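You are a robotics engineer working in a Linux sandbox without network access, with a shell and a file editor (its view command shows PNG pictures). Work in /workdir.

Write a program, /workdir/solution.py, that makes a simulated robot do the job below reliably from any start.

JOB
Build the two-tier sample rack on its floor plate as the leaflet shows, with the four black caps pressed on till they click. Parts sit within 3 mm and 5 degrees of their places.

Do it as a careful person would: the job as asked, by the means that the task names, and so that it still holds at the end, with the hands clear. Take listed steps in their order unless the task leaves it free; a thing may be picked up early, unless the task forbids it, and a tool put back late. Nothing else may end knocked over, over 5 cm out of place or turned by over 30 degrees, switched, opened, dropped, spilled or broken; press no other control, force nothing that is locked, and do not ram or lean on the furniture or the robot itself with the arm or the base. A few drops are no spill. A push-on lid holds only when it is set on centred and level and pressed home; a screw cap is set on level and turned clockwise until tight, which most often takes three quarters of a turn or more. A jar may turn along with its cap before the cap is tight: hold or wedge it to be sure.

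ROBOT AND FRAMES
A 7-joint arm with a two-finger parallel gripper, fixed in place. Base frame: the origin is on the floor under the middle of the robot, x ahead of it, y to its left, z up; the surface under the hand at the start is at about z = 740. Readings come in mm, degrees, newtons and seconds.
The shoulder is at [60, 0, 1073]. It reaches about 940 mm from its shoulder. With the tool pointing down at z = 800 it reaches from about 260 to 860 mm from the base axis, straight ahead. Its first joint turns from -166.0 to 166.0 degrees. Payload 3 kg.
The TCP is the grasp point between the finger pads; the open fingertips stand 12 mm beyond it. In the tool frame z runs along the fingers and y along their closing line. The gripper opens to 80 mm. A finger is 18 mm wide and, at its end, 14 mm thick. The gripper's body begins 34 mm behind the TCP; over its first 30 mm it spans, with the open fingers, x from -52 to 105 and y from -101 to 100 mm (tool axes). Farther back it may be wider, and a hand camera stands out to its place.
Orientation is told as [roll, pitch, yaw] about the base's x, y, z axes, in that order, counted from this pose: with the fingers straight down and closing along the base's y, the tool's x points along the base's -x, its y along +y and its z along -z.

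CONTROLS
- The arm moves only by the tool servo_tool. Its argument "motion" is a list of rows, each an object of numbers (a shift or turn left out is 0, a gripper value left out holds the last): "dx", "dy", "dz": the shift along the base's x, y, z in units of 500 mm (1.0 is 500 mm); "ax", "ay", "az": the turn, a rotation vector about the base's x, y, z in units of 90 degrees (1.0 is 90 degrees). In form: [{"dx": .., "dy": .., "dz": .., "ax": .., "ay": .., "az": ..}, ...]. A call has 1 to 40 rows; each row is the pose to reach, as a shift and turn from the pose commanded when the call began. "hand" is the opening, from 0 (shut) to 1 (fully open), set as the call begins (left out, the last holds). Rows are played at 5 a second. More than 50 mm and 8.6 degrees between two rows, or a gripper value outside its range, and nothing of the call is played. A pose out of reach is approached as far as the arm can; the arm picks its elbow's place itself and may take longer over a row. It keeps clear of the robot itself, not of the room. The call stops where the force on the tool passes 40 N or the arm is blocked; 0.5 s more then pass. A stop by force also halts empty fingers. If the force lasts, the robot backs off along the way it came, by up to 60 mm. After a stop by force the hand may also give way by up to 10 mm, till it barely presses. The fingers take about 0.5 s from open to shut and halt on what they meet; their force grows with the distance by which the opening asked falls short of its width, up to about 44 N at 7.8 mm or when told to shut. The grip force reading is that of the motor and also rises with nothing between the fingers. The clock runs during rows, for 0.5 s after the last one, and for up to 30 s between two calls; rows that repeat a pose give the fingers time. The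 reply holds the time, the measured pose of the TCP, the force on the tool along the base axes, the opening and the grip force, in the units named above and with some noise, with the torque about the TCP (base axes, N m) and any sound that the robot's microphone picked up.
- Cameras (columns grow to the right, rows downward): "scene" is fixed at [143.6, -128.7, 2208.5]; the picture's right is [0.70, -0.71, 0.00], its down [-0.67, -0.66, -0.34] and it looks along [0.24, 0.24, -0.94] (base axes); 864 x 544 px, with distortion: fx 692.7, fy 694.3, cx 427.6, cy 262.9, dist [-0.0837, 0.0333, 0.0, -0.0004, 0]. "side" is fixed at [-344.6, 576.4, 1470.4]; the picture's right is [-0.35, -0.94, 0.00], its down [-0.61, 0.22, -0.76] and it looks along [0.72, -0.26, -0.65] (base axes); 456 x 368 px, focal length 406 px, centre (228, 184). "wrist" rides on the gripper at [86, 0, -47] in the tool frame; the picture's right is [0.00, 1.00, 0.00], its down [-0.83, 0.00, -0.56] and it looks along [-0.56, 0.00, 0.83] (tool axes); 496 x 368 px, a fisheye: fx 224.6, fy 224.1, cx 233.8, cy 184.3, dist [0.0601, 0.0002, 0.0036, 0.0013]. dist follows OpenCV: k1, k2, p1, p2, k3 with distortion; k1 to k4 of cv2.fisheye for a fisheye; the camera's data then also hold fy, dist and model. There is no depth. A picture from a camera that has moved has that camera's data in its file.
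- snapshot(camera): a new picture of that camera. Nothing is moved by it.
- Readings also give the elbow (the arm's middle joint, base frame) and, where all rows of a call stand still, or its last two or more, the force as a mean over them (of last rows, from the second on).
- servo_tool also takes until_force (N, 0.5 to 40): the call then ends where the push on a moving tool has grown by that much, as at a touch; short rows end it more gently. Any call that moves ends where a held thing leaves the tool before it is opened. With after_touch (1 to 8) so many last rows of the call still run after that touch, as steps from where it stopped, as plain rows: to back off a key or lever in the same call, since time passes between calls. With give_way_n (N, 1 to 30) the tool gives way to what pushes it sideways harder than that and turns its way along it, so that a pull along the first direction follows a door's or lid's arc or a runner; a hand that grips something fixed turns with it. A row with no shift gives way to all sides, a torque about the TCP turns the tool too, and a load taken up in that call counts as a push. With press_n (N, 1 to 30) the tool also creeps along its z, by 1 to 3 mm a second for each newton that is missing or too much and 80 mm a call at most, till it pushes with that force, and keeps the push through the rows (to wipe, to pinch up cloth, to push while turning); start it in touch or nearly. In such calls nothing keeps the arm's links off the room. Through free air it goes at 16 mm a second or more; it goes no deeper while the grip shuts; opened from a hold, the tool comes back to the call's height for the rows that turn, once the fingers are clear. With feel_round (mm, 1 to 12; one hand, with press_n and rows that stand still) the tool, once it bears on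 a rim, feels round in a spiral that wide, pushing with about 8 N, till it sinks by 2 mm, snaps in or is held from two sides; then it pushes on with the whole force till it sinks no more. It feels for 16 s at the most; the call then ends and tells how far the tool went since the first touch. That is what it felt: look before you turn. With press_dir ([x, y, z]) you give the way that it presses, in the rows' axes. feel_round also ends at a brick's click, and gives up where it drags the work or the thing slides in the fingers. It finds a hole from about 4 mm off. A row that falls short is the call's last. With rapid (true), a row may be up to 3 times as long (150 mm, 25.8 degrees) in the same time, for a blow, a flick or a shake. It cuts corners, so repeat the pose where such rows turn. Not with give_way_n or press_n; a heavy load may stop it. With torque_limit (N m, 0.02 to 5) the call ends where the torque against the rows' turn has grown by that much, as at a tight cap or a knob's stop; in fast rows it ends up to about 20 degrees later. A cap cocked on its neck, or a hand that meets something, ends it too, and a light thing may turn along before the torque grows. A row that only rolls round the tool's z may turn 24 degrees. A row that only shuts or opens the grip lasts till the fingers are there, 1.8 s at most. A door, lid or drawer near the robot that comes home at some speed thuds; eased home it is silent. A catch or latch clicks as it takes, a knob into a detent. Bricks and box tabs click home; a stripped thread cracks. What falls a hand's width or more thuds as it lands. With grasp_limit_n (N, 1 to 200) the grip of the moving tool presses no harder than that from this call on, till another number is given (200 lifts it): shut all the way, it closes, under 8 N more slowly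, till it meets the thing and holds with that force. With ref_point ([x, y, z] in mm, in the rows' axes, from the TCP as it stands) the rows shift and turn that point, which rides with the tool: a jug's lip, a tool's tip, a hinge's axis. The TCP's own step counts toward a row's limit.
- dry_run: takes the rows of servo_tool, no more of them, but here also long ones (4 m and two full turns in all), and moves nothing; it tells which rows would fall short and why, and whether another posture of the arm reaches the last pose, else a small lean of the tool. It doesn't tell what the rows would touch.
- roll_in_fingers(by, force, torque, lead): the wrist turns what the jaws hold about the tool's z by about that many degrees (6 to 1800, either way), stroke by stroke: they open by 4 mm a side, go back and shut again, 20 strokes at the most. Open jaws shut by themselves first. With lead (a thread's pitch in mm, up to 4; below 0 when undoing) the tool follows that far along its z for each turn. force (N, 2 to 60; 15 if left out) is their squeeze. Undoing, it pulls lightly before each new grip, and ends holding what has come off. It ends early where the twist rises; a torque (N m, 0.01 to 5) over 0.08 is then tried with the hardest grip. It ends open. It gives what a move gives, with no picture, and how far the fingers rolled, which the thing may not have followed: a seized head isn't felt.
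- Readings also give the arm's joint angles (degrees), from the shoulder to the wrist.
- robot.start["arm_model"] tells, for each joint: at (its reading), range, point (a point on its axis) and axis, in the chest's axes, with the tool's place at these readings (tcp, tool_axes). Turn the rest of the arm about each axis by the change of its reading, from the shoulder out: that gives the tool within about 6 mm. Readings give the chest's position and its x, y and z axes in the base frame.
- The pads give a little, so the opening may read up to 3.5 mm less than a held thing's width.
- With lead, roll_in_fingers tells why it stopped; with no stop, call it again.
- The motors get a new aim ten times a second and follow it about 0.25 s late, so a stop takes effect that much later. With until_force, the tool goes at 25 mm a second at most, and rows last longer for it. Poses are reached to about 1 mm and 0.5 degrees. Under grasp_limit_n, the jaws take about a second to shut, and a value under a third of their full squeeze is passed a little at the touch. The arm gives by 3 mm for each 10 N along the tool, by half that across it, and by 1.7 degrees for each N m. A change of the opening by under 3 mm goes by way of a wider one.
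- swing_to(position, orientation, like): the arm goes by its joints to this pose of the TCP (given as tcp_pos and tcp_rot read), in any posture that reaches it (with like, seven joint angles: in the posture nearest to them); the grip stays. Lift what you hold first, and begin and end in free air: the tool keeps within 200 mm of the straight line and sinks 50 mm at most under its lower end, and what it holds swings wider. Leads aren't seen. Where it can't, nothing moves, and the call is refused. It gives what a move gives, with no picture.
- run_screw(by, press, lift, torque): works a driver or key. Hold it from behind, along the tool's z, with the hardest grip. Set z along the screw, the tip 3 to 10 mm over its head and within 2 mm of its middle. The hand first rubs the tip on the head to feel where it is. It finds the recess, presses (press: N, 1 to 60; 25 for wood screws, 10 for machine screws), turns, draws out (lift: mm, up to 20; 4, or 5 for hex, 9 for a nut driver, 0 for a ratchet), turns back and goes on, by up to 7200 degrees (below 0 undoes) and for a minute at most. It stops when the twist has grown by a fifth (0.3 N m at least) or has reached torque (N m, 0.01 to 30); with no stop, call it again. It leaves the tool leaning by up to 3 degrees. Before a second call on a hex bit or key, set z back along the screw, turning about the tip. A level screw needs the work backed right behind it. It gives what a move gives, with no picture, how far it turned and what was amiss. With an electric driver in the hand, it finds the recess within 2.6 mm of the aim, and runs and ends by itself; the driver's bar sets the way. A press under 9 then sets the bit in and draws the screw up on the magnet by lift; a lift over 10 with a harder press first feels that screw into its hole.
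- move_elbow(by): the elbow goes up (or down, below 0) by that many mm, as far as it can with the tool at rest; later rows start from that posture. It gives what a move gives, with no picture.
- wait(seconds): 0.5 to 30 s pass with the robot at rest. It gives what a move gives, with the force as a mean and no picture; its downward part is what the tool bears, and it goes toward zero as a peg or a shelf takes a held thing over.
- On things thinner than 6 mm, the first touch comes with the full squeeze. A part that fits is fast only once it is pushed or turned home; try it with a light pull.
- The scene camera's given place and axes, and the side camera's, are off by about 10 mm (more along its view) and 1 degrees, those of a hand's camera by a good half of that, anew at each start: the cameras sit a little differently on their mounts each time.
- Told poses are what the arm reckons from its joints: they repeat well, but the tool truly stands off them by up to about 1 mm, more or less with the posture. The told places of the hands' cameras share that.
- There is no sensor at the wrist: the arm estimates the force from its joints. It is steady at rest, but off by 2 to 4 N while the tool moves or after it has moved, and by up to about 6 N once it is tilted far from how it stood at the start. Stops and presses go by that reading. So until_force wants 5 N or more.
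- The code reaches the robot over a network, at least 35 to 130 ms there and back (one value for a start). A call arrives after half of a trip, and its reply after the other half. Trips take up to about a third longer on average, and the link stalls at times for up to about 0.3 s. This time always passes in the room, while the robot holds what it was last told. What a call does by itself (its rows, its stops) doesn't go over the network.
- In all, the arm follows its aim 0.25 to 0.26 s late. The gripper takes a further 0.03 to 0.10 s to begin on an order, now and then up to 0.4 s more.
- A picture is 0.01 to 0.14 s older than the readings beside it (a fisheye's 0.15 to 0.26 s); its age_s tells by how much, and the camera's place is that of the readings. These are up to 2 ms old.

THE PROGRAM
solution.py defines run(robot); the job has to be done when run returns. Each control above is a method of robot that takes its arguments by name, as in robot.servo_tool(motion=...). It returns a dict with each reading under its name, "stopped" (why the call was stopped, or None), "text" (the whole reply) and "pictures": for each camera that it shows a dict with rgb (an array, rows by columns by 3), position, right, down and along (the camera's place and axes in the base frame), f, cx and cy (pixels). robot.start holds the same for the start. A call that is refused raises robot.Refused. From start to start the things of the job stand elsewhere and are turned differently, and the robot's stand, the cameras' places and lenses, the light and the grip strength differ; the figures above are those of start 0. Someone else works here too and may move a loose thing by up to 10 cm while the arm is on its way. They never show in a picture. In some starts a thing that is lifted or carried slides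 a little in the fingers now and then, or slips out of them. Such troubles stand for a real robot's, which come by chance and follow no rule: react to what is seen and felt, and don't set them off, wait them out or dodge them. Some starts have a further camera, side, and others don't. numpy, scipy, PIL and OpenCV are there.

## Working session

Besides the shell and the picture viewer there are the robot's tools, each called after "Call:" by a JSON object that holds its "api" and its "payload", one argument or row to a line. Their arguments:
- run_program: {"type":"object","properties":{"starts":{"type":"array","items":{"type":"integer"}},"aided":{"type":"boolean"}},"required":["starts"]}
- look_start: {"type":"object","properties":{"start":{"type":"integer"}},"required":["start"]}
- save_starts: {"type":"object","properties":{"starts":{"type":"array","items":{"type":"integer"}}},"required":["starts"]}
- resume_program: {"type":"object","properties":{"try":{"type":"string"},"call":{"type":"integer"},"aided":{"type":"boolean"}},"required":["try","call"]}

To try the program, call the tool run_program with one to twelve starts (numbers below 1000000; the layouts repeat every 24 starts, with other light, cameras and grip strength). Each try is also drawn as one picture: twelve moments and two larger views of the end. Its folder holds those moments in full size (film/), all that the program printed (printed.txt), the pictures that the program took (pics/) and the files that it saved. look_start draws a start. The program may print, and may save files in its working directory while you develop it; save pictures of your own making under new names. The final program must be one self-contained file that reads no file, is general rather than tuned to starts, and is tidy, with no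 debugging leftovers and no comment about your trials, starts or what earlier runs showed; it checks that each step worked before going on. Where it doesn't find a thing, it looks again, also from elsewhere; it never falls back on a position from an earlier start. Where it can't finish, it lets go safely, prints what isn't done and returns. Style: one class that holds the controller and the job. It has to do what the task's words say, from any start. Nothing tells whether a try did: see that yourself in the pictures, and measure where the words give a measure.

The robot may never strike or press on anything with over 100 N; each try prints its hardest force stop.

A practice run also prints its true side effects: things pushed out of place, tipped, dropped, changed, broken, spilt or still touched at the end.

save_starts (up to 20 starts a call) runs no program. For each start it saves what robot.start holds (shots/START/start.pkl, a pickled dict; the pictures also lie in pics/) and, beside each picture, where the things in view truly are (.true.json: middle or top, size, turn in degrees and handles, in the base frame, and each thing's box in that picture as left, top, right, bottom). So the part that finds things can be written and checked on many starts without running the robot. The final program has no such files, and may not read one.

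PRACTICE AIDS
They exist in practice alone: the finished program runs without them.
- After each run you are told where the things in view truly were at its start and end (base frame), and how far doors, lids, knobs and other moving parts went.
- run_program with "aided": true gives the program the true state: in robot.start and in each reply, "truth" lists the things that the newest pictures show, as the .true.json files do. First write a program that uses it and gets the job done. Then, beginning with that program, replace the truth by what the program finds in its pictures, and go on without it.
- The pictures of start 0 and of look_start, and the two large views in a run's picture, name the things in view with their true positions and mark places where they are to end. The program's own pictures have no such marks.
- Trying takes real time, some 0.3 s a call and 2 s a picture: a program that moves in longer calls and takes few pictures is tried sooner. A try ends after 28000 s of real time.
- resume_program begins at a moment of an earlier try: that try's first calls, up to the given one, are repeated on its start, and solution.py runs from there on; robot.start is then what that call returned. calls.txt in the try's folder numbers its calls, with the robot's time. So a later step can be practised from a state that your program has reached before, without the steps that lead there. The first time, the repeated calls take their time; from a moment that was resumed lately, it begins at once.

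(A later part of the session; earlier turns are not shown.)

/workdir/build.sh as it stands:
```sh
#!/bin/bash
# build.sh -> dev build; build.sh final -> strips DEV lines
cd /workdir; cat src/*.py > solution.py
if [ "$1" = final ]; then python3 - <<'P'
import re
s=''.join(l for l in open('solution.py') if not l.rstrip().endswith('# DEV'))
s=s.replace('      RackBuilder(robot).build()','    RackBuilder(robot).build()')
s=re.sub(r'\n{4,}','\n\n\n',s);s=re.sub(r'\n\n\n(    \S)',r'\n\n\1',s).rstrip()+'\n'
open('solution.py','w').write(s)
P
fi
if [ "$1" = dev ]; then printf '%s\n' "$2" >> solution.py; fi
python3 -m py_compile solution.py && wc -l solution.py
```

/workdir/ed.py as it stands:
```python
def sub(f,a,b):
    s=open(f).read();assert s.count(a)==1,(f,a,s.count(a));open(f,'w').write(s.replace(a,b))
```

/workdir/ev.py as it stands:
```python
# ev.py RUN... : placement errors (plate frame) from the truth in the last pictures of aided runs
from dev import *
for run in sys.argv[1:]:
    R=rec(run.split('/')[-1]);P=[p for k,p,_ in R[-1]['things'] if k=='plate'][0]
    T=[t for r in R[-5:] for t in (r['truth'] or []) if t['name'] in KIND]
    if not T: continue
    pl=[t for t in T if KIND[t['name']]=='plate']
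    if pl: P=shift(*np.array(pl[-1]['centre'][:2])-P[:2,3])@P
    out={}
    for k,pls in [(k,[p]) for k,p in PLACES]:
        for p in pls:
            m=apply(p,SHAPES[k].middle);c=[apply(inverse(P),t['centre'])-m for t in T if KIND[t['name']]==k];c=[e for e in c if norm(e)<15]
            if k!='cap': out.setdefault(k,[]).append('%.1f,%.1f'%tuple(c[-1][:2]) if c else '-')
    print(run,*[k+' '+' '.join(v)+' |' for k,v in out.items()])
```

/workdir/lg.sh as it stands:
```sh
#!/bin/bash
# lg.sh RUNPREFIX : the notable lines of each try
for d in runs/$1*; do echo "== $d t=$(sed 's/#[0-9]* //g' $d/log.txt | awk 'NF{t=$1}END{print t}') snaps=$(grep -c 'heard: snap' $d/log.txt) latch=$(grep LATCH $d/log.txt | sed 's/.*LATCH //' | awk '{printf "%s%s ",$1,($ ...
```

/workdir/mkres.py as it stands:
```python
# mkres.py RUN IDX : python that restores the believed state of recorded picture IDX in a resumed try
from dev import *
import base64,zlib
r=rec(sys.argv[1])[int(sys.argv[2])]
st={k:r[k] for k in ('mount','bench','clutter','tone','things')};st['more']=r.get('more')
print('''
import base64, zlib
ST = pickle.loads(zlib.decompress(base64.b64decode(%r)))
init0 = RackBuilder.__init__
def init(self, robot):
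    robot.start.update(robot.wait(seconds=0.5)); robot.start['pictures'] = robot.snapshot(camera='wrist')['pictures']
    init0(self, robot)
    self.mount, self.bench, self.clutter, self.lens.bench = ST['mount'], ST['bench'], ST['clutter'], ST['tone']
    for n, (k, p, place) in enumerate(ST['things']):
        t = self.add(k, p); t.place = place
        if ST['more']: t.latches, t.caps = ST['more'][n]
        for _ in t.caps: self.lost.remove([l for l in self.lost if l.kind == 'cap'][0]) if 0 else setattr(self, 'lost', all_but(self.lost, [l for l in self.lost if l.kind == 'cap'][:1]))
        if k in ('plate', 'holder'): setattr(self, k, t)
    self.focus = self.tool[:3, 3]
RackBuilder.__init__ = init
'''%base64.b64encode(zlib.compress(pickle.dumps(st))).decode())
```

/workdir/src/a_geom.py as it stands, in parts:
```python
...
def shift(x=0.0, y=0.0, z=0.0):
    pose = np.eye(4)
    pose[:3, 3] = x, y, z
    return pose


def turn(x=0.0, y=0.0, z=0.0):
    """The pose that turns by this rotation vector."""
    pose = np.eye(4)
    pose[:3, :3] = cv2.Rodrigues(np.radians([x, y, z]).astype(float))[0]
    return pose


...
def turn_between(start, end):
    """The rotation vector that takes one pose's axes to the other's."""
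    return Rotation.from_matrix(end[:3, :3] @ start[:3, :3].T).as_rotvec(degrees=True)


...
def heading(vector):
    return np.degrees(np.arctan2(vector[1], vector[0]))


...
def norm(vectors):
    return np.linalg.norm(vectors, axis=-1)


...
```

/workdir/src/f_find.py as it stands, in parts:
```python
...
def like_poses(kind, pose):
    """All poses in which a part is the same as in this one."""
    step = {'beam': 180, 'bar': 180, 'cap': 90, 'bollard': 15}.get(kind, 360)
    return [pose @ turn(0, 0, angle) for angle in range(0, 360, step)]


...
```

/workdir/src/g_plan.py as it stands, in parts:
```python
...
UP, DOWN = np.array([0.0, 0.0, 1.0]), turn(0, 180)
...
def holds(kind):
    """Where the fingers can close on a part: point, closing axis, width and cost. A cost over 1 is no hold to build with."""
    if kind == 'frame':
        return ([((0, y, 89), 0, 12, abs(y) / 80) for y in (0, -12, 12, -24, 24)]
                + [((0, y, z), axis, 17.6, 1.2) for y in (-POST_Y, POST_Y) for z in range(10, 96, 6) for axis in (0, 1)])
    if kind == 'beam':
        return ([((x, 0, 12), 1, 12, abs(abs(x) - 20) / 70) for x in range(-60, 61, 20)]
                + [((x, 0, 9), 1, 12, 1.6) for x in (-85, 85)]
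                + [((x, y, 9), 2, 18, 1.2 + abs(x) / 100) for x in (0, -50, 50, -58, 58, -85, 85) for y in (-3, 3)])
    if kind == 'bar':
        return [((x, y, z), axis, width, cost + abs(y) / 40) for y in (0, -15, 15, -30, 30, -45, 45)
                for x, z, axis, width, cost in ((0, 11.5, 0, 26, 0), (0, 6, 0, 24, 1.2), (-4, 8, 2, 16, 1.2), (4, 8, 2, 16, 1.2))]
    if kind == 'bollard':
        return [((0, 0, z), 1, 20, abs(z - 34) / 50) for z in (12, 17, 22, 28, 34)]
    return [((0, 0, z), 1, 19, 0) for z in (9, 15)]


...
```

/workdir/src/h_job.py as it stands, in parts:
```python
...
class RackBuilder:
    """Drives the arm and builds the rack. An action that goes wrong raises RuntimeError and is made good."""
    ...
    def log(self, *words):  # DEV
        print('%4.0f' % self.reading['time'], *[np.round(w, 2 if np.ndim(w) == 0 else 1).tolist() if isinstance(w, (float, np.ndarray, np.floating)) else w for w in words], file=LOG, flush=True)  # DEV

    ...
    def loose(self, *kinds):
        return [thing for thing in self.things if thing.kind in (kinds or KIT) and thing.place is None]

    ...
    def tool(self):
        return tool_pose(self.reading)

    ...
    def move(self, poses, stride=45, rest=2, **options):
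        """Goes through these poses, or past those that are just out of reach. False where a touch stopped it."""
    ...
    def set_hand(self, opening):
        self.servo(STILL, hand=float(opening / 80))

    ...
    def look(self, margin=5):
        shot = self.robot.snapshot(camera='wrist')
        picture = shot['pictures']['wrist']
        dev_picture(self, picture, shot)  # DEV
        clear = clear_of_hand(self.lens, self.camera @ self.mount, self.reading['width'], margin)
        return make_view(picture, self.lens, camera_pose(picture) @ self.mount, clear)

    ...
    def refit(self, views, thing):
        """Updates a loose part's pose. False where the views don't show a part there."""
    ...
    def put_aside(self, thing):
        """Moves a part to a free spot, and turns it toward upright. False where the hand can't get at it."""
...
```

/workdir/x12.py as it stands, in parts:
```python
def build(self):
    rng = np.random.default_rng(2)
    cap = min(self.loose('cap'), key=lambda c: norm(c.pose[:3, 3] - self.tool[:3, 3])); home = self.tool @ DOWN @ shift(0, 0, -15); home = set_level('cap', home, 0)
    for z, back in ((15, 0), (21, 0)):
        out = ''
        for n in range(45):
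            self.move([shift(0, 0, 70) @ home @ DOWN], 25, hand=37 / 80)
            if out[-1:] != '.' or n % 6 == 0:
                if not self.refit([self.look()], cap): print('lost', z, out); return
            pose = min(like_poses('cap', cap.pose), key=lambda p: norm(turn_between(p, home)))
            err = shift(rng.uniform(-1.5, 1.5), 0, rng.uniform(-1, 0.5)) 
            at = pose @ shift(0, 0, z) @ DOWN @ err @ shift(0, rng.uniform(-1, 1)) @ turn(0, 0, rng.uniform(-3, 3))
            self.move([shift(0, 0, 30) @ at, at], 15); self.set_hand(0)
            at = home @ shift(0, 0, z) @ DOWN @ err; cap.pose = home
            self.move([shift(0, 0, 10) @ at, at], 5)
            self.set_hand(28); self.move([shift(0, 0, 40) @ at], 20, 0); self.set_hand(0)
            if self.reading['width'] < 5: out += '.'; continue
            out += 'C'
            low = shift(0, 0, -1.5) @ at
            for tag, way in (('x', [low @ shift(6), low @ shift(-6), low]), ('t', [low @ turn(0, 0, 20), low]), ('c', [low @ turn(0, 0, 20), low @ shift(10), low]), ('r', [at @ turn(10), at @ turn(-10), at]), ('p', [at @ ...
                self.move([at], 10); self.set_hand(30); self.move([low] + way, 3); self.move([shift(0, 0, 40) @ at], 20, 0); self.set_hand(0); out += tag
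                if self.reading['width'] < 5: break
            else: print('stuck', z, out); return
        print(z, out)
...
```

Call:
{"api": "resume_program", "payload": {
  "try": "018_start3",
  "call": 131
}}

```text
start 3: the program ran to its end; ended at 631 s after 232 calls; force stops 0; side effects: sr cap3 is still touched; picture: runs/021_start3/film.png
truly, at the start (base frame, mm): rack floor plate middle [601.0, -109.0, 756.0], turned -94.0 degrees; end frame middle [368.0, 183.0, 800.0], turned -80.0 degrees; end frame middle [614.0, 164.0, 815.0], turned -95.0 degrees; rack beam middle [412.0, 13.0, 751.0], turned 67.0 degrees; rack beam middle [332.0, -382.0, 751.0], turned 101.0 degrees; deck bar middle [457.0, -480.0, 748.0], turned 174.0 degrees; deck bar middle [607.0, -431.0, 748.0], turned -63.0 degrees; deck bar middle [662.0, -333.0, 748.0], turned -108.0 degrees; end frame middle [642.0, 237.0, 815.0], turned -127.0 degrees; end frame middle [580.0, 386.0, 800.0], turned 129.0 degrees; rack beam middle [306.0, 19.0, 751.0], turned -101.0 degrees; rack beam middle [445.0, -240.0, 751.0], turned -103.0 degrees; deck bar middle [464.0, -384.0, 748.0], turned -83.0 degrees; deck bar middle [359.0, -531.0, 748.0], turned -114.0 degrees; deck bar middle [589.0, -551.0, 748.0], turned -88.0 degrees; guard bollard middle [440.0, 293.0, 763.0], turned -134.0 degrees
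truly, at the end (base frame, mm): rack floor plate middle [601.0, -109.0, 756.0], turned -94.0 degrees; end frame middle [368.0, 183.0, 800.0], turned -80.0 degrees; end frame middle [614.0, 164.0, 815.0], turned -95.0 degrees; rack beam middle [412.0, 13.0, 751.0], turned 67.0 degrees; rack beam middle [332.0, -382.0, 751.0], turned 101.0 degrees; deck bar middle [457.0, -480.0, 748.0], turned 174.0 degrees; deck bar middle [607.0, -431.0, 748.0], turned -63.0 degrees; deck bar middle [662.0, -333.0, 748.0], turned -108.0 degrees; end frame middle [642.0, 237.0, 815.0], turned -127.0 degrees; end frame middle [580.0, 386.0, 800.0], turned 129.0 degrees; rack beam middle [306.0, 19.0, 751.0], turned -101.0 degrees; rack beam middle [445.0, -240.0, 751.0], turned -103.0 degrees; deck bar middle [464.0, -384.0, 748.0], turned -83.0 degrees; deck bar middle [359.0, -531.0, 748.0], turned -114.0 degrees; deck bar middle [589.0, -551.0, 748.0], turned -88.0 degrees; guard bollard middle [440.0, 293.0, 763.0], turned -134.0 degrees
stuck 15 .......................CxtcrpCxtcrp
```

```bash
cd /workdir && python3 - <<'E'
s=open('x12.py').read()
s=s.replace("for z, back in ((15, 0), (21, 0)):","for z, back in ((24, 0), (21, 0), (15, 0)):").replace("range(45)","range(60)")
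i=s.index("            low = ");j=s.index("            else: print('stuck'")
s=s[:i]+'''            for tag, roll in (('+', 12), ('-', -12)) * 2:
                lean = at @ turn(roll)
                self.move([shift(0, 0, 9) @ lean], 10); self.set_hand(30); self.move([shift(0, 0, -6) @ lean], 2, 0, until_force=14); print(tag, round(self.tool[2, 3] - at[2, 3], 1), end=' ')
                self.move([shift(0, 0, 40) @ at], 20, 0); self.set_hand(0); out += tag
                if self.reading['width'] < 5: break
'''+s[j:]
open('x12.py','w').write(s)
E
./build.sh dev "$(python3 mkres.py 018_start3 34; cat x12.py)"
```

```text
1954 solution.py
```

Call:
{"api": "resume_program", "payload": {
  "try": "018_start3",
  "call": 131
}}

```text
start 3: the program ran to its end; ended at 1521 s after 890 calls; force stops 0; side effects: sr cap3 is still touched; picture: runs/022_start3/film.png
truly, at the start (base frame, mm): rack floor plate middle [601.0, -109.0, 756.0], turned -94.0 degrees; end frame middle [368.0, 183.0, 800.0], turned -80.0 degrees; end frame middle [614.0, 164.0, 815.0], turned -95.0 degrees; rack beam middle [412.0, 13.0, 751.0], turned 67.0 degrees; rack beam middle [332.0, -382.0, 751.0], turned 101.0 degrees; deck bar middle [457.0, -480.0, 748.0], turned 174.0 degrees; deck bar middle [607.0, -431.0, 748.0], turned -63.0 degrees; deck bar middle [662.0, -333.0, 748.0], turned -108.0 degrees; end frame middle [642.0, 237.0, 815.0], turned -127.0 degrees; end frame middle [580.0, 386.0, 800.0], turned 129.0 degrees; rack beam middle [306.0, 19.0, 751.0], turned -101.0 degrees; rack beam middle [445.0, -240.0, 751.0], turned -103.0 degrees; deck bar middle [464.0, -384.0, 748.0], turned -83.0 degrees; deck bar middle [359.0, -531.0, 748.0],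 turned -114.0 degrees; deck bar middle [589.0, -551.0, 748.0], turned -88.0 degrees; guard bollard middle [440.0, 293.0, 763.0], turned -134.0 degrees
truly, at the end (base frame, mm): rack floor plate middle [601.0, -109.0, 756.0], turned -94.0 degrees; end frame middle [368.0, 183.0, 800.0], turned -80.0 degrees; end frame middle [614.0, 164.0, 815.0], turned -95.0 degrees; rack beam middle [412.0, 13.0, 751.0], turned 67.0 degrees; rack beam middle [332.0, -382.0, 751.0], turned 101.0 degrees; deck bar middle [457.0, -480.0, 748.0], turned 174.0 degrees; deck bar middle [607.0, -431.0, 748.0], turned -63.0 degrees; deck bar middle [662.0, -333.0, 748.0], turned -108.0 degrees; end frame middle [642.0, 237.0, 815.0], turned -127.0 degrees; end frame middle [580.0, 386.0, 800.0], turned 129.0 degrees; rack beam middle [306.0, 19.0, 751.0], turned -101.0 degrees; rack beam middle [445.0, -240.0, 751.0], turned -103.0 degrees; deck bar middle [464.0, -384.0, 748.0], turned -83.0 degrees; deck bar middle [359.0, -531.0, 748.0], turned -114.0 degrees; deck bar middle [589.0, -551.0, 748.0], turned -88.0 degrees; guard bollard middle [440.0, 293.0, 763.0], turned -134.0 degrees
24 ............................................................
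21 ............................................................
+ 2.6 - 2.7 + 2.8 - 2.6 stuck 15 C+-+-
```

```bash
cd /workdir && python3 - <<'E'
from ed import sub
sub('src/g_plan.py',"    return [((0, 0, z), 1, 19, 0) for z in (9, 15)]\n","    return [((0, 0, z), 1, 19, cost) for z, cost in ((21, 0), (15, 1.2), (9, 1.2))]\n")
E
cat > x13.py <<'E'
def build(self):
    rng = np.random.default_rng(3)
    self.move([shift(0, 0, 100) @ self.tool], 20)
    for kind, z, lean, count in (('cap', 21, 15, 25), ('cap', 21, 30, 25), ('bollard', 34, 0, 60)):
        cap = min(self.loose(kind), key=lambda c: norm(c.pose[:3, 3] - self.tool[:3, 3]))
        if kind == 'bollard': self.put_aside(cap)
        if lean != 30: home = shift(*cap.pose[:3, 3]) @ turn(0, 0, heading((self.tool @ DOWN)[:3, 0]))
        out = ''
        for n in range(count):
            self.move([shift(0, 0, z + 60) @ home @ DOWN], 25, hand=37 / 80)
            if n % 6 == 0 and not self.refit([self.look()], cap): print('lost', z, out); return
            pose = min(like_poses(kind, cap.pose), key=lambda p: norm(turn_between(p, home)))
            err = turn(0, lean) @ shift(rng.uniform(-1.5, 1.5), 0, rng.uniform(-1, 1))
            at = pose @ shift(0, 0, z) @ DOWN @ err @ shift(0, rng.uniform(-1, 1)) @ turn(0, 0, rng.uniform(-3, 3))
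            self.move([shift(0, 0, 30) @ at, at], 15); self.set_hand(0)
            at = home @ shift(0, 0, z) @ DOWN @ err; cap.pose = home
            self.move([shift(0, 0, 10) @ at, at], 5)
            self.set_hand(29); self.move([shift(0, 0, 50) @ at], 20, 0); self.set_hand(0)
            if self.reading['width'] > 5: print('stuck', kind, lean, out); return
            out += '.'
        print(kind, lean, out)
RackBuilder.build = build
E
./build.sh dev "$(python3 mkres.py 018_start3 34; cat x13.py)"
```

```text
1950 solution.py
```

Call:
{"api": "resume_program", "payload": {
  "try": "018_start3",
  "call": 131
}}

```text
start 3: the program ran to its end; ended at 1487 s after 816 calls; force stops 0; side effects: none; picture: runs/023_start3/film.png
truly, at the start (base frame, mm): rack floor plate middle [601.0, -109.0, 756.0], turned -94.0 degrees; end frame middle [368.0, 183.0, 800.0], turned -80.0 degrees; end frame middle [614.0, 164.0, 815.0], turned -95.0 degrees; rack beam middle [412.0, 13.0, 751.0], turned 67.0 degrees; rack beam middle [332.0, -382.0, 751.0], turned 101.0 degrees; deck bar middle [457.0, -480.0, 748.0], turned 174.0 degrees; deck bar middle [607.0, -431.0, 748.0], turned -63.0 degrees; deck bar middle [662.0, -333.0, 748.0], turned -108.0 degrees; end frame middle [642.0, 237.0, 815.0], turned -127.0 degrees; end frame middle [580.0, 386.0, 800.0], turned 129.0 degrees; rack beam middle [306.0, 19.0, 751.0], turned -101.0 degrees; rack beam middle [445.0, -240.0, 751.0], turned -103.0 degrees; deck bar middle [464.0, -384.0, 748.0], turned -83.0 degrees; deck bar middle [359.0, -531.0, 748.0], turned -114.0 degrees; deck bar middle [589.0, -551.0, 748.0], turned -88.0 degrees; guard bollard middle [440.0, 293.0, 763.0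], turned -134.0 degrees
truly, at the end (base frame, mm): rack floor plate middle [601.0, -109.0, 756.0], turned -94.0 degrees; end frame middle [368.0, 183.0, 800.0], turned -80.0 degrees; end frame middle [614.0, 164.0, 815.0], turned -95.0 degrees; rack beam middle [412.0, 13.0, 751.0], turned 67.0 degrees; rack beam middle [332.0, -382.0, 751.0], turned 101.0 degrees; deck bar middle [457.0, -480.0, 748.0], turned 174.0 degrees; deck bar middle [607.0, -431.0, 748.0], turned -63.0 degrees; deck bar middle [662.0, -333.0, 748.0], turned -108.0 degrees; end frame middle [642.0, 237.0, 815.0], turned -127.0 degrees; end frame middle [580.0, 386.0, 800.0], turned 129.0 degrees; rack beam middle [306.0, 19.0, 751.0], turned -101.0 degrees; rack beam middle [445.0, -240.0, 751.0], turned -103.0 degrees; deck bar middle [464.0, -384.0, 748.0], turned -83.0 degrees; deck bar middle [359.0, -531.0, 748.0], turned -114.0 degrees; deck bar middle [589.0, -551.0, 748.0], turned -88.0 degrees; guard bollard middle [374.0, 352.0, 763.0], turned -81.0 degrees
cap 15 .........................
cap 30 .........................
bollard 0 ............................................................
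```

```bash
cd /workdir && ./build.sh
```

```text
1912 solution.py
```

Call:
{"api": "run_program", "payload": {
  "starts": [2,9,10,11,12,23],
  "aided": true
}}

```text
start 2: the program ran to its end; ended at 2926 s after 1426 calls; force stops 0; side effects: none; picture: runs/024_start2/film.png
truly, at the start (base frame, mm): rack floor plate middle [417.0, 384.0, 756.0], turned -50.0 degrees; end frame middle [318.0, 702.0, 800.0], turned 51.0 degrees; end frame middle [493.0, 538.0, 800.0], turned -142.0 degrees; rack beam middle [245.0, 370.0, 751.0], turned -38.0 degrees; rack beam middle [423.0, 207.0, 751.0], turned -44.0 degrees; deck bar middle [683.0, 313.0, 748.0], turned 66.0 degrees; deck bar middle [571.0, 194.0, 748.0], turned 94.0 degrees; deck bar middle [635.0, 89.0, 748.0], turned 68.0 degrees; end frame middle [134.0, 715.0, 800.0], turned 139.0 degrees; end frame middle [245.0, 632.0, 815.0], turned -78.0 degrees; rack beam middle [174.0, 339.0, 751.0], turned -39.0 degrees; rack beam middle [369.0, 164.0, 751.0], turned -24.0 degrees; deck bar middle [821.0, 119.0, 748.0], turned -83.0 degrees; deck bar middle [571.0, -1.0, 748.0], turned 155.0 degrees; deck bar middle [766.0, 183.0, 748.0], turned 141.0 degrees; guard bollard middle [246.0, 767.0, 763.0], turned 62.0 degrees
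truly, at the end (base frame, mm): rack floor plate middle [417.0, 384.0, 756.0], turned -50.0 degrees; end frame middle [492.0, 312.0, 811.0], turned 130.0 degrees; end frame middle [358.0, 470.0, 811.0], turned -50.0 degrees; rack beam middle [387.0, 360.0, 930.0], turned -50.0 degrees; rack beam middle [387.0, 359.0, 830.0], turned 130.0 degrees; deck bar middle [424.0, 392.0, 831.0], turned 131.0 degrees; deck bar middle [388.0, 436.0, 931.0], turned 130.0 degrees; deck bar middle [387.0, 436.0, 831.0], turned 130.0 degrees; end frame middle [358.0, 471.0, 911.0], turned -50.0 degrees; end frame middle [492.0, 313.0, 911.0], turned 130.0 degrees; rack beam middle [464.0, 424.0, 930.0], turned -50.0 degrees; rack beam middle [463.0, 424.0, 830.0], turned -50.0 degrees; deck bar middle [462.0, 349.0, 831.0], turned -50.0 degrees; deck bar middle [643.0, 147.0, 753.0], turned 108.0 degrees; deck bar middle [425.0, 392.0, 931.0], turned 131.0 degrees; guard bollard middle [435.0, 256.0, 774.0], turned -26.0 degrees
Setback: a bollard slipped out of the fingers.
Setback: a beam is not where it was.
Setback: a bar slipped out of the fingers.
Not done: 2 x bar

start 9: the program ran to its end; ended at 944 s after 487 calls; force stops 0; side effects: none; picture: runs/024_start9/film.png
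truly, at the start (base frame, mm): rack floor plate middle [504.0, 399.0, 756.0], turned -51.0 degrees; end frame middle [391.0, 719.0, 808.0], turned 166.0 degrees; end frame middle [361.0, 799.0, 808.0], turned -54.0 degrees; rack beam middle [279.0, 419.0, 751.0], turned -35.0 degrees; rack beam middle [508.0, 177.0, 751.0], turned -39.0 degrees; deck bar middle [771.0, 319.0, 748.0], turned -116.0 degrees; deck bar middle [874.0, 191.0, 748.0], turned -71.0 degrees; deck bar middle [696.0, 265.0, 748.0], turned 10.0 degrees; end frame middle [155.0, 756.0, 800.0], turned -89.0 degrees; end frame middle [26.0, 649.0, 800.0], turned -164.0 degrees; rack beam middle [275.0, 342.0, 751.0], turned -49.0 degrees; rack beam middle [550.0, 45.0, 751.0], turned -35.0 degrees; deck bar middle [620.0, 177.0, 748.0], turned -125.0 degrees; deck bar middle [812.0, -2.0, 748.0], turned -141.0 degrees; deck bar middle [736.0, 121.0, 748.0], turned -76.0 degrees; guard bollard middle [381.0, 321.0, 763.0], turned -164.0 degrees
truly, at the end (base frame, mm): rack floor plate middle [504.0, 399.0, 756.0], turned -51.0 degrees; end frame middle [577.0, 325.0, 811.0], turned 128.0 degrees; end frame middle [447.0, 487.0, 811.0], turned -51.0 degrees; rack beam middle [551.0, 438.0, 830.0], turned -51.0 degrees; rack beam middle [473.0, 375.0, 830.0], turned 129.0 degrees; deck bar middle [549.0, 362.0, 831.0], turned -51.0 degrees; deck bar middle [550.0, 362.0, 931.0], turned -51.0 degrees; deck bar middle [513.0, 407.0, 831.0], turned -51.0 degrees; end frame middle [448.0, 486.0, 911.0], turned -51.0 degrees; end frame middle [577.0, 326.0, 911.0], turned 129.0 degrees; rack beam middle [551.0, 438.0, 930.0], turned -51.0 degrees; rack beam middle [474.0, 375.0, 930.0], turned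 -51.0 degrees; deck bar middle [475.0, 453.0, 831.0], turned -51.0 degrees; deck bar middle [513.0, 406.0, 931.0], turned -51.0 degrees; deck bar middle [476.0, 451.0, 931.0], turned -51.0 degrees; guard bollard middle [381.0, 442.0, 774.0], turned -161.0 degrees
Setback: a plate is not where it was.
The rack is built.

start 10: the program ran to its end; ended at 1945 s after 734 calls; force stops 0; side effects: none; picture: runs/024_start10/film.png
truly, at the start (base frame, mm): rack floor plate middle [493.0, -195.0, 756.0], turned -92.0 degrees; end frame middle [442.0, 83.0, 808.0], turned -93.0 degrees; end frame middle [625.0, 113.0, 800.0], turned 18.0 degrees; rack beam middle [332.0, -52.0, 751.0], turned -84.0 degrees; rack beam middle [380.0, -278.0, 751.0], turned -91.0 degrees; deck bar middle [641.0, -264.0, 748.0], turned -13.0 degrees; deck bar middle [603.0, -594.0, 748.0], turned -52.0 degrees; deck bar middle [429.0, -517.0, 748.0], turned -95.0 degrees; end frame middle [447.0, 317.0, 800.0], turned 106.0 degrees; end frame middle [479.0, 197.0, 815.0], turned -113.0 degrees; rack beam middle [276.0, 20.0, 751.0], turned -96.0 degrees; rack beam middle [264.0, -282.0, 751.0], turned -83.0 degrees; deck bar middle [398.0, -442.0, 748.0], turned -91.0 degrees; deck bar middle [455.0, -651.0, 748.0], turned 165.0 degrees; deck bar middle [467.0, -395.0, 748.0], turned 95.0 degrees; guard bollard middle [255.0, 239.0, 763.0], turned 9.0 degrees
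truly, at the end (base frame, mm): rack floor plate middle [493.0, -195.0, 756.0], turned -92.0 degrees; end frame middle [500.0, -299.0, 811.0], turned 88.0 degrees; end frame middle [507.0, -92.0, 811.0], turned -92.0 degrees; rack beam middle [454.0, -194.0, 830.0], turned -92.0 degrees; rack beam middle [454.0, -194.0, 930.0], turned -92.0 degrees; deck bar middle [641.0, -264.0, 748.0], turned -13.0 degrees; deck bar middle [507.0, -138.0, 931.0], turned -91.0 degrees; deck bar middle [502.0, -253.0, 831.0], turned -92.0 degrees; end frame middle [501.0, -298.0, 911.0], turned 88.0 degrees; end frame middle [507.0, -92.0, 911.0], turned -91.0 degrees; rack beam middle [554.0, -197.0, 930.0], turned -92.0 degrees; rack beam middle [553.0, -198.0, 830.0], turned -92.0 degrees; deck bar middle [504.0, -195.0, 831.0], turned -92.0 degrees; deck bar middle [505.0, -195.0, 931.0], turned -92.0 degrees; deck bar middle [505.0, -138.0, 831.0], turned 89.0 degrees; guard bollard middle [427.0, -83.0, 774.0], turned -61.0 degrees
Setback: a pose was out of reach.
Setback: a pose was out of reach.
Setback: a pose was out of reach.
Setback: a pose was out of reach.
Setback: no bar can be got at.
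Setback: no bar can be got at.
Setback: no bar can be got at.
Setback: no bar can be got at.
Setback: no bar can be got at.
Setback: no bar can be got at.
Setback: no bar can be got at.
Setback: no bar can be got at.
Setback: no bar can be got at.
Setback: no bar can be got at.
Setback: no bar can be got at.
Setback: no bar can be got at.
Setback: no bar can be got at.
Setback: no bar can be got at.
Setback: no bar can be got at.
Not done: 1 x bar, 4 x cap

start 11: the program ran to its end; ended at 1475 s after 652 calls; force stops 0; side effects: none; picture: runs/024_start11/film.png
truly, at the start (base frame, mm): rack floor plate middle [481.0, 406.0, 756.0], turned 124.0 degrees; end frame middle [294.0, 508.0, 760.0], turned 90.0 degrees; end frame middle [80.0, 728.0, 800.0], turned -173.0 degrees; rack beam middle [297.0, 369.0, 751.0], turned -47.0 degrees; rack beam middle [459.0, 223.0, 751.0], turned -42.0 degrees; deck bar middle [500.0, 61.0, 748.0], turned 36.0 degrees; deck bar middle [725.0, 244.0, 748.0], turned -131.0 degrees; deck bar middle [700.0, 408.0, 748.0], turned 43.0 degrees; end frame middle [227.0, 702.0, 815.0], turned 103.0 degrees; end frame middle [132.0, 437.0, 800.0], turned 62.0 degrees; rack beam middle [298.0, 295.0, 751.0], turned -44.0 degrees; rack beam middle [632.0, 30.0, 751.0], turned -36.0 degrees; deck bar middle [861.0, 153.0, 748.0], turned 24.0 degrees; deck bar middle [722.0, 112.0, 748.0], turned -54.0 degrees; deck bar middle [763.0, 52.0, 748.0], turned 115.0 degrees; guard bollard middle [223.0, 315.0, 763.0], turned 30.0 degrees
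truly, at the end (base frame, mm): rack floor plate middle [481.0, 406.0, 756.0], turned 124.0 degrees; end frame middle [530.0, 315.0, 811.0], turned 124.0 degrees; end frame middle [414.0, 486.0, 811.0], turned -55.0 degrees; rack beam middle [513.0, 429.0, 830.0], turned -56.0 degrees; rack beam middle [431.0, 373.0, 930.0], turned -56.0 degrees; deck bar middle [472.0, 400.0, 831.0], turned 124.0 degrees; deck bar middle [473.0, 401.0, 931.0], turned -56.0 degrees; deck bar middle [440.0, 448.0, 931.0], turned -55.0 degrees; end frame middle [530.0, 316.0, 911.0], turned 124.0 degrees; end frame middle [414.0, 486.0, 911.0], turned -56.0 degrees; rack beam middle [431.0, 372.0, 830.0], turned -56.0 degrees; rack beam middle [514.0, 428.0, 930.0], turned -56.0 degrees; deck bar middle [506.0, 353.0, 931.0], turned 125.0 degrees; deck bar middle [440.0, 448.0, 831.0], turned -56.0 degrees; deck bar middle [504.0, 352.0, 831.0], turned 124.0 degrees; guard bollard middle [601.0, 355.0, 774.0], turned 15.0 degrees
Setback: the fingers missed a bar.
Setback: no bar can be got at.
Setback: no bar can be got at.
The rack is built.

start 12: the program ran to its end; ended at 2632 s after 1312 calls; force stops 0; side effects: none; picture: runs/024_start12/film.png
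truly, at the start (base frame, mm): rack floor plate middle [570.0, -212.0, 756.0], turned 89.0 degrees; end frame middle [610.0, 15.0, 808.0], turned 86.0 degrees; end frame middle [680.0, 166.0, 800.0], turned 11.0 degrees; rack beam middle [411.0, -108.0, 751.0], turned -102.0 degrees; rack beam middle [435.0, -345.0, 751.0], turned -102.0 degrees; deck bar middle [611.0, -397.0, 748.0], turned -85.0 degrees; deck bar middle [665.0, -598.0, 748.0], turned -10.0 degrees; deck bar middle [551.0, -596.0, 748.0], turned -123.0 degrees; end frame middle [550.0, 111.0, 815.0], turned -104.0 degrees; end frame middle [554.0, 191.0, 815.0], turned 78.0 degrees; rack beam middle [332.0, -23.0, 751.0], turned -77.0 degrees; rack beam middle [310.0, -247.0, 751.0], turned -86.0 degrees; deck bar middle [545.0, -476.0, 748.0], turned -68.0 degrees; deck bar middle [403.0, -481.0, 748.0], turned -96.0 degrees; deck bar middle [464.0, -757.0, 748.0], turned 17.0 degrees; guard bollard middle [436.0, 178.0, 763.0], turned 159.0 degrees
truly, at the end (base frame, mm): rack floor plate middle [570.0, -212.0, 756.0], turned 89.0 degrees; end frame middle [558.0, -315.0, 811.0], turned 89.0 degrees; end frame middle [562.0, -108.0, 811.0], turned -91.0 degrees; rack beam middle [611.0, -213.0, 930.0], turned -91.0 degrees; rack beam middle [511.0, -211.0, 830.0], turned -91.0 degrees; deck bar middle [562.0, -154.0, 831.0], turned -91.0 degrees; deck bar middle [667.0, -599.0, 748.0], turned -12.0 degrees; deck bar middle [561.0, -212.0, 931.0], turned -91.0 degrees; end frame middle [559.0, -314.0, 911.0], turned 89.0 degrees; end frame middle [562.0, -109.0, 911.0], turned -91.0 degrees; rack beam middle [511.0, -211.0, 930.0], turned -91.0 degrees; rack beam middle [610.0, -212.0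, 830.0], turned -91.0 degrees; deck bar middle [562.0, -211.0, 831.0], turned -91.0 degrees; deck bar middle [559.0, -269.0, 831.0], turned -91.0 degrees; deck bar middle [612.0, -625.0, 753.0], turned 148.0 degrees; guard bollard middle [642.0, -104.0, 774.0], turned 129.0 degrees
Setback: a frame slipped out of the fingers.
Setback: a bar slipped out of the fingers.
Setback: a pose was out of reach.
Setback: a bar slipped out of the fingers.
Setback: a bar slipped out of the fingers.
Not done: 3 x bar, 4 x cap

start 23: the program ran to its end; ended at 958 s after 498 calls; force stops 0; side effects: none; picture: runs/024_start23/film.png
truly, at the start (base frame, mm): rack floor plate middle [490.0, -100.0, 756.0], turned -90.0 degrees; end frame middle [503.0, 99.0, 808.0], turned 56.0 degrees; end frame middle [521.0, 179.0, 815.0], turned -91.0 degrees; rack beam middle [298.0, -73.0, 751.0], turned -95.0 degrees; rack beam middle [386.0, -209.0, 751.0], turned 90.0 degrees; deck bar middle [540.0, -293.0, 748.0], turned -99.0 degrees; deck bar middle [649.0, -267.0, 748.0], turned -179.0 degrees; deck bar middle [622.0, -397.0, 748.0], turned 11.0 degrees; end frame middle [491.0, 383.0, 800.0], turned -78.0 degrees; end frame middle [523.0, 303.0, 815.0], turned -91.0 degrees; rack beam middle [253.0, -21.0, 751.0], turned -92.0 degrees; rack beam middle [318.0, -304.0, 751.0], turned 100.0 degrees; deck bar middle [468.0, -529.0, 748.0], turned -10.0 degrees; deck bar middle [393.0, -420.0, 748.0], turned -6.0 degrees; deck bar middle [359.0, -546.0, 748.0], turned 65.0 degrees; guard bollard middle [373.0, 444.0, 763.0], turned 102.0 degrees
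truly, at the end (base frame, mm): rack floor plate middle [490.0, -100.0, 756.0], turned -90.0 degrees; end frame middle [500.0, -204.0, 811.0], turned 90.0 degrees; end frame middle [500.0, 3.0, 811.0], turned -90.0 degrees; rack beam middle [550.0, -101.0, 930.0], turned -90.0 degrees; rack beam middle [450.0, -100.0, 830.0], turned 90.0 degrees; deck bar middle [502.0, -158.0, 931.0], turned -90.0 degrees; deck bar middle [500.0, -100.0, 831.0], turned -89.0 degrees; deck bar middle [500.0, -42.0, 831.0], turned 90.0 degrees; end frame middle [500.0, -204.0, 911.0], turned 90.0 degrees; end frame middle [501.0, 3.0, 911.0], turned -90.0 degrees; rack beam middle [451.0, -100.0, 930.0], turned 90.0 degrees; rack beam middle [550.0, -100.0, 830.0], turned 90.0 degrees; deck bar middle [500.0, -43.0, 931.0], turned 90.0 degrees; deck bar middle [500.0, -158.0, 831.0], turned 90.0 degrees; deck bar middle [501.0, -101.0, 931.0], turned 90.0 degrees; guard bollard middle [421.0, -210.0, 774.0], turned 10.0 degrees
Setback: a pose was out of reach.
The rack is built.
```

```bash
cd /workdir; N=24 ./lg.sh 024; python3 ev.py runs/024*
```

```text
== runs/024_start10 t=1912 snaps=0 latch=-0.1 -0.1  Not done: 1 x bar, 4 x cap
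 166 aside frame None [650, 354, 740] 0.0
 333 aside bar None [556, -482, 740] 0.0
 422   >> out of reach, approached as far as the arm can: row 1 (row 1: the arm would meet the robot's body; short by 5.0 mm and 0.0 degrees) [338, -3
 422   >> out of reach, approached as far as the arm can: row 1 (row 1: the arm would meet the robot's body; short by 5.0 mm and 0.0 degrees) [338, -3
 423   >> out of reach, approached as far as the arm can: row 1 (row 1: the arm would meet the robot's body; short by 5.0 mm and 0.0 degrees) [338, -3
 424   >> out of reach, approached as far as the arm can: row 1 (row 1: the arm would meet the robot's body; short by 5.0 mm and 0.0 degrees) [338, -3
 425   >> out of reach, approached as far as the arm can: row 1 (row 1: the arm would meet the robot's body; short by 5.0 mm and 0.0 degrees) [338, -3
 426   >> out of reach, approached as far as the arm can: row 1 (row 1: the arm would meet the robot's body; short by 5.0 mm and 0.0 degrees) [338, -3
 427   >> out of reach, approached as far as the arm can: row 1 (row 1: the arm would meet the robot's body; short by 5.0 mm and 0.0 degrees) [338, -3
 427 TROUBLE a pose was out of reach 
 513   >> out of reach, approached as far as the arm can: row 1 (row 1: the arm would meet the robot's body; short by 5.0 mm and 0.0 degrees) [337, -3
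 514   >> out of reach, approached as far as the arm can: row 1 (row 1: the arm would meet the robot's body; short by 5.0 mm and 0.0 degrees) [337, -3
 515   >> out of reach, approached as far as the arm can: row 1 (row 1: the arm would meet the robot's body; short by 5.0 mm and 0.0 degrees) [337, -3
 516   >> out of reach, approached as far as the arm can: row 1 (row 1: the arm would meet the robot's body; short by 5.0 mm and 0.0 degrees) [337, -3
 516   >> out of reach, approached as far as the arm can: row 1 (row 1: the arm would meet the robot's body; short by 5.0 mm and 0.0 degrees) [337, -3
 517   >> out of reach, approached as far as the arm can: row 1 (row 1: the arm would meet the robot's body; short by 5.0 mm and 0.0 degrees) [337, -3
 518   >> out of reach, approached as far as the arm can: row 1 (row 1: the arm would meet the robot's body; short by 5.0 mm and 0.0 degrees) [337, -3
 518 TROUBLE a pose was out of reach 
 781   >> out of reach, approached as far as the arm can: row 7 (row 7: the arm would meet the robot's body; short by 4.0 mm and 0.0 degrees) [299, 63
 782   >> out of reach, approached as far as the arm can: row 1 (row 1: the arm would meet the robot's body; short by 5.0 mm and 0.0 degrees) [300, 63
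 782   >> out of reach, approached as far as the arm can: row 1 (row 1: the arm would meet the robot's body; short by 5.0 mm and 0.0 degrees) [300, 63
 783   >> out of reach, approached as far as the arm can: row 1 (row 1: the arm would meet the robot's body; short by 5.0 mm and 0.0 degrees) [300, 63
 784   >> out of reach, approached as far as the arm can: row 1 (row 1: the arm would meet the robot's body; short by 5.0 mm and 0.0 degrees) [300, 63
 785   >> out of reach, approached as far as the arm can: row 1 (row 1: the arm would meet the robot's body; short by 5.0 mm and 0.0 degrees) [300, 63
== runs/024_start11 t=1475 snaps=4 latch=1.3 1.4  The rack is built.
  56 found frame [285, 565, 778] 101 rack 87
  56 missing {'cap': 1}
#20  104 found cap [216, 791, 740] 0.0 rack 357
 104 aside frame None [670, 234, 749] 79
 255 aside frame None [636, 187, 740] 0.0
 302 found frame [539, 104, 774] 89 rack 138
 302 missing {'bar': 1}
 302 aside frame None [691, 151, 749] 79
#47  359 found bar [501, 63, 740] 0.0 rack 217
 385 aside frame None [640, 175, 740] 0.0
 587 aside beam None [625, 181, 740] 0.0
 697 TROUBLE the fingers missed a bar 
#84  717 found bar [798, 268, 740] 0.0 rack 234
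 993 aside bar None None None
 993 aside bar None None None
 993 DRAG bar [825, 11, 772, -0.2, -20, 149] [-44, -8.5]
1093 aside bar None None None
1093 TROUBLE no bar can be got at 
1142 found bar [699, 408, 740] 0.0 rack 143
1142 aside bar None None None
1142 TROUBLE no bar can be got at 
1199 found bar [460, 403, 856] 90 rack 0.0
1228 found bar [699, 408, 740] 0.0 rack 142
1228 aside bar None [672, 118, 740] 0.0
== runs/024_start12 t=2629 snaps=0 latch=1.2 1.2  Not done: 3 x bar, 4 x cap
  56 missing {'cap': 1}
#20  101 found cap [699, 278, 740] 0.0 rack 390
 195 felt [1.4, -1.7, 1.4] [-2.0, 0.1, 1.5]
 200 aside frame None [404, -601, 740] 0.0
 215 TROUBLE a frame slipped out of the fingers 
#33  234 found frame [413, -638, 748] 90 rack 369
 234 aside frame None [404, -601, 740] 0.0
 367 aside bar None [393, 314, 740] 0.0
 463 aside beam None [410, -612, 740] 0.0
 597 TROUBLE a bar slipped out of the fingers 
#74  619 found bar [401, -482, 740] 0.0 rack 195
 757   >> out of reach, approached as far as the arm can: row 6 (row 6: the arm would meet the robot's body; short by 4.0 mm and 0.0 degrees) [342, -4
 758   >> out of reach, approached as far as the arm can: row 1 (row 1: the arm would meet the robot's body; short by 5.0 mm and 0.0 degrees) [342, -4
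 759   >> out of reach, approached as far as the arm can: row 1 (row 1: the arm would meet the robot's body; short by 5.0 mm and 0.0 degrees) [342, -4
 759   >> out of reach, approached as far as the arm can: row 1 (row 1: the arm would meet the robot's body; short by 5.0 mm and 0.0 degrees) [342, -4
 760   >> out of reach, approached as far as the arm can: row 1 (row 1: the arm would meet the robot's body; short by 5.0 mm and 0.0 degrees) [342, -4
 761   >> out of reach, approached as far as the arm can: row 1 (row 1: the arm would meet the robot's body; short by 5.0 mm and 0.0 degrees) [342, -4
 762   >> out of reach, approached as far as the arm can: row 1 (row 1: the arm would meet the robot's body; short by 5.0 mm and 0.0 degrees) [342, -4
 762 TROUBLE a pose was out of reach 
 904 aside bar None None None
 904 aside bar 14 [443, -531, 740] 0.0
 958 aside bar None None None
 958 aside bar 14 [443, -531, 740] 0.0
1011 aside bar None None None
== runs/024_start2 t=2923 snaps=4 latch=0.1 1.2 1.0  Not done: 2 x bar
  55 missing {'bollard': 1}
#20  102 found bollard [245, 767, 740] 0.0 rack 297
 155 TROUBLE a bollard slipped out of the fingers 
 173 found bollard [268, 442, 750] 90 rack 64
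 173 aside bollard None [685, -42, 750] 90
 239 aside bollard None [720, -95, 740] 0.0
 483 aside cap None [688, 225, 740] 0.0
1104 found beam [465, 424, 814] 1.23 rack 1.7
1104 aside beam None None None
1104 aside bar 15 [657, 98, 740] 0.0
1141 aside beam None None None
1141 aside bar 14 [704, -13, 740] 0.0
1168 aside beam None None None
1168 aside bar 13 [33, 626, 740] 0.0
1197 aside beam None None None
1197 aside beam 12 [689, 257, 740] 0.0
1213   >> heard: pop, thud [690, 197, 836] 11
1226 aside beam None None None
1226 aside beam 11 [161, 498, 740] 0.0
1253 aside beam None None None
1253 aside frame 10 [595, 170, 740] 0.0
1279 aside beam None None None
1279 aside frame 9 [768, 72, 740] 0.0
1307 aside beam None None None
== runs/024_start23 t=958 snaps=4 latch=0.0 0.1  The rack is built.
 145 aside frame None [500, -390, 740] 0.0
 301 aside bar None [377, 203, 740] 0.0
 404   >> out of reach, approached as far as the arm can: row 1 (row 1: the arm would meet the robot's body; short by 5.0 mm and 0.0 degrees) [332, -6
 405   >> out of reach, approached as far as the arm can: row 1 (row 1: the arm would meet the robot's body; short by 5.0 mm and 0.0 degrees) [332, -6
 405   >> out of reach, approached as far as the arm can: row 1 (row 1: the arm would meet the robot's body; short by 5.0 mm and 0.0 degrees) [332, -6
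 406   >> out of reach, approached as far as the arm can: row 1 (row 1: the arm would meet the robot's body; short by 5.0 mm and 0.0 degrees) [332, -6
 407   >> out of reach, approached as far as the arm can: row 1 (row 1: the arm would meet the robot's body; short by 5.0 mm and 0.0 degrees) [332, -6
 408   >> out of reach, approached as far as the arm can: row 1 (row 1: the arm would meet the robot's body; short by 5.0 mm and 0.0 degrees) [332, -6
 408   >> out of reach, approached as far as the arm can: row 1 (row 1: the arm would meet the robot's body; short by 5.0 mm and 0.0 degrees) [332, -6
 408 TROUBLE a pose was out of reach 
 623 felt [1.4, 2.0, -2.2] [3.7, -3.2, 3.1]
 958 missing {'frame': 1}
== runs/024_start9 t=944 snaps=4 latch=0.9 1.3  The rack is built.
 145 aside frame None [161, 624, 740] 0.0
 185 aside frame None [712, -6.6, 740] 0.0
 851 TROUBLE a plate is not where it was 
runs/024_start10 bollard -0.0,0.8 - | frame 0.0,1.0 0.4,-0.0 0.0,0.9 -0.7,0.9 | beam 1.3,0.0 0.1,0.9 0.2,0.9 0.1,0.9 | bar -0.3,0.9 0.7,0.3 -0.3,0.6 -0.4,1.9 0.6,2.2 - |
runs/024_start11 bollard 0.1,-0.2 - | frame 0.6,1.0 0.5,0.1 1.5,0.4 0.5,0.1 | beam 0.2,0.5 0.9,0.6 1.0,-0.1 -0.5,0.4 | bar 0.1,0.8 0.5,1.5 -0.2,0.1 0.4,-0.6 0.1,-0.7 -0.2,0.1 |
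runs/024_start12 bollard - -1.0,-0.5 | frame 0.3,0.7 0.5,-0.5 1.3,-0.2 -0.4,-0.4 | beam 0.2,-0.9 0.6,0.1 0.3,-0.8 -0.3,-0.8 | bar 0.9,-1.9 0.9,0.3 -0.1,-1.1 -0.0,-0.8 - - |
runs/024_start2 bollard - -0.7,0.9 | frame -0.4,0.5 0.0,0.6 -1.1,1.1 -0.7,1.1 | beam -0.8,0.9 -0.3,0.8 -0.1,1.5 -1.1,1.4 | bar -1.6,0.4 -1.1,0.7 -2.2,1.6 -0.9,1.1 -0.4,1.3 - |
runs/024_start23 bollard - 0.0,1.1 | frame 0.4,-0.1 0.6,0.1 0.4,0.9 0.6,0.0 | beam -0.0,-0.0 0.0,-0.0 1.0,-0.0 0.0,1.0 | bar -0.0,-0.0 -0.0,-0.1 -0.0,0.0 1.0,1.0 1.0,-0.1 -0.0,2.0 |
runs/024_start9 bollard -0.8,1.4 - | frame -0.9,1.0 0.0,0.2 0.5,1.2 -0.7,0.8 | beam -0.8,1.0 -0.9,0.8 -0.8,1.0 -0.2,1.5 | bar -0.6,2.0 -2.2,1.4 -0.9,1.7 0.2,1.4 -0.0,0.9 -0.3,2.4 |
```

```bash
cd /workdir && cat > ll.sh <<'E'
#!/bin/bash
# ll.sh RUN t0 t1 : log lines in that time span
sed -E 's/(#[0-9]+ )+(#[0-9]+ )/\2/' runs/$1/log.txt | awk -v a=$2 -v b=$3 '{t=($1 ~ /^#/)?$2:$1} t>=a && t<=b' | grep -v "swung\|  aim\|stops so far\|the tool went since\|entry off" | sed "s,; the commanded pose is now the measured one,,; s/out of reach, approached as far as the arm can: //" | sed -E 's/([0-9]{2})\.[0-9]+/\1/g; s/, /,/g' | cut -c1-${W:-140} | head -${N:-60}
E
chmod +x ll.sh; sed -i 's/grep -v "heard: snap/grep -v "row 1 (row 1\\|None None\\|heard: snap/' lg.sh; ./ll.sh 024_start2 1060 1110; N=200 ./lg.sh 024_start2 | sed -n 16,60p
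```

```text
1064 width 18 off [-0.4,-0.5,0.2] [-0.5,0.2,0.4]
#109 1070 in hand by [0.0,0.4,-1.2] [-0.0,0.0,0.1] q 0.8
1070 rack by [-0.5,0.0,0.0] 0.08 q 0.53
1077 seat [0.5,0.2,2.6] [-0.5,-0.2,2.7]
1078   >> heard: snap [534,342,973] 27
#110 1082 rack by [0.4,-0.0,0.0] -0.1 q 0.68
1082 PLACED cap [0.5,0.2,0.0] [0.0,0.0,0.0] q 0.57
1090 cap pressed 1.07 [-4.2,-2.9,25] clicked True
#114 1104 rack by [0.5,-0.4,0.0] -0.05 q 0.63
1104 refit beam 4 [463,424,819] by 0.4 q 0.45
1104 found beam [465,424,814] 1.23 rack 1.7
1104 missing {}
1104 aside beam None None None
1104 aside bar 15 [657,98,740] 0.0
1104 PICK bar tilt 0.01 [532,40,938,-0.0,0.0,-0.7] grasp [0.0,0.0,14] open 36 cost 0.31
1253 aside frame 10 [595, 170, 740] 0.0
1279 aside frame 9 [768, 72, 740] 0.0
1307 aside bar 8 [721, -94, 740] 0.0
1335 aside bar 7 [-31, 641, 740] 0.0
1363 aside bar 6 [593, 17, 740] 0.0
1393 aside beam 5 [753, 257, 740] 0.0
1440 aside frame 3 [55, 740, 740] 0.0
1487 aside beam None [192, 416, 740] 0.0
1506 TROUBLE a beam is not where it was 
1526 found beam [405, 630, 746] 90 rack 115
1559 found beam [406, 630, 746] 90 rack 115
1559 aside beam None [198, 426, 746] 90
1613 aside beam None [588, 448, 839] 90
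1672 aside beam None [576, 448, 740] 0.0
1714 aside beam None [192, 416, 740] 0.0
2109 TROUBLE a bar slipped out of the fingers 
2128 found bar [424, 392, 924] 0.65 rack 0.0
2167 aside bar 14 [657, 97, 740] 0.0
2217 aside bar 14 [656, 97, 740] 0.0
2267 aside bar 14 [656, 97, 740] 0.0
2317 aside bar 14 [656, 97, 740] 0.0
2368 aside bar 14 [657, 97, 740] 0.0
2418 aside bar 14 [657, 97, 740] 0.0
2469 aside bar 14 [657, 97, 740] 0.0
2520 aside bar 14 [657, 97, 740] 0.0
2570 aside bar 14 [657, 97, 740] 0.0
2622 aside bar 14 [657, 97, 740] 0.0
2672 aside bar 14 [657, 97, 740] 0.0
2721 aside bar 14 [657, 97, 740] 0.0
2772 aside bar 14 [657, 97, 740] 0.0
2822 aside bar 14 [656, 97, 740] 0.0
2872 aside bar 14 [657, 97, 740] 0.0
== runs/024_start23 t=958 snaps=4 latch=0.0 0.1  The rack is built.
 145 aside frame None [500, -390, 740] 0.0
 301 aside bar None [377, 203, 740] 0.0
 408 TROUBLE a pose was out of reach 
 623 felt [1.4, 2.0, -2.2] [3.7, -3.2, 3.1]
 958 missing {'frame': 1}
```

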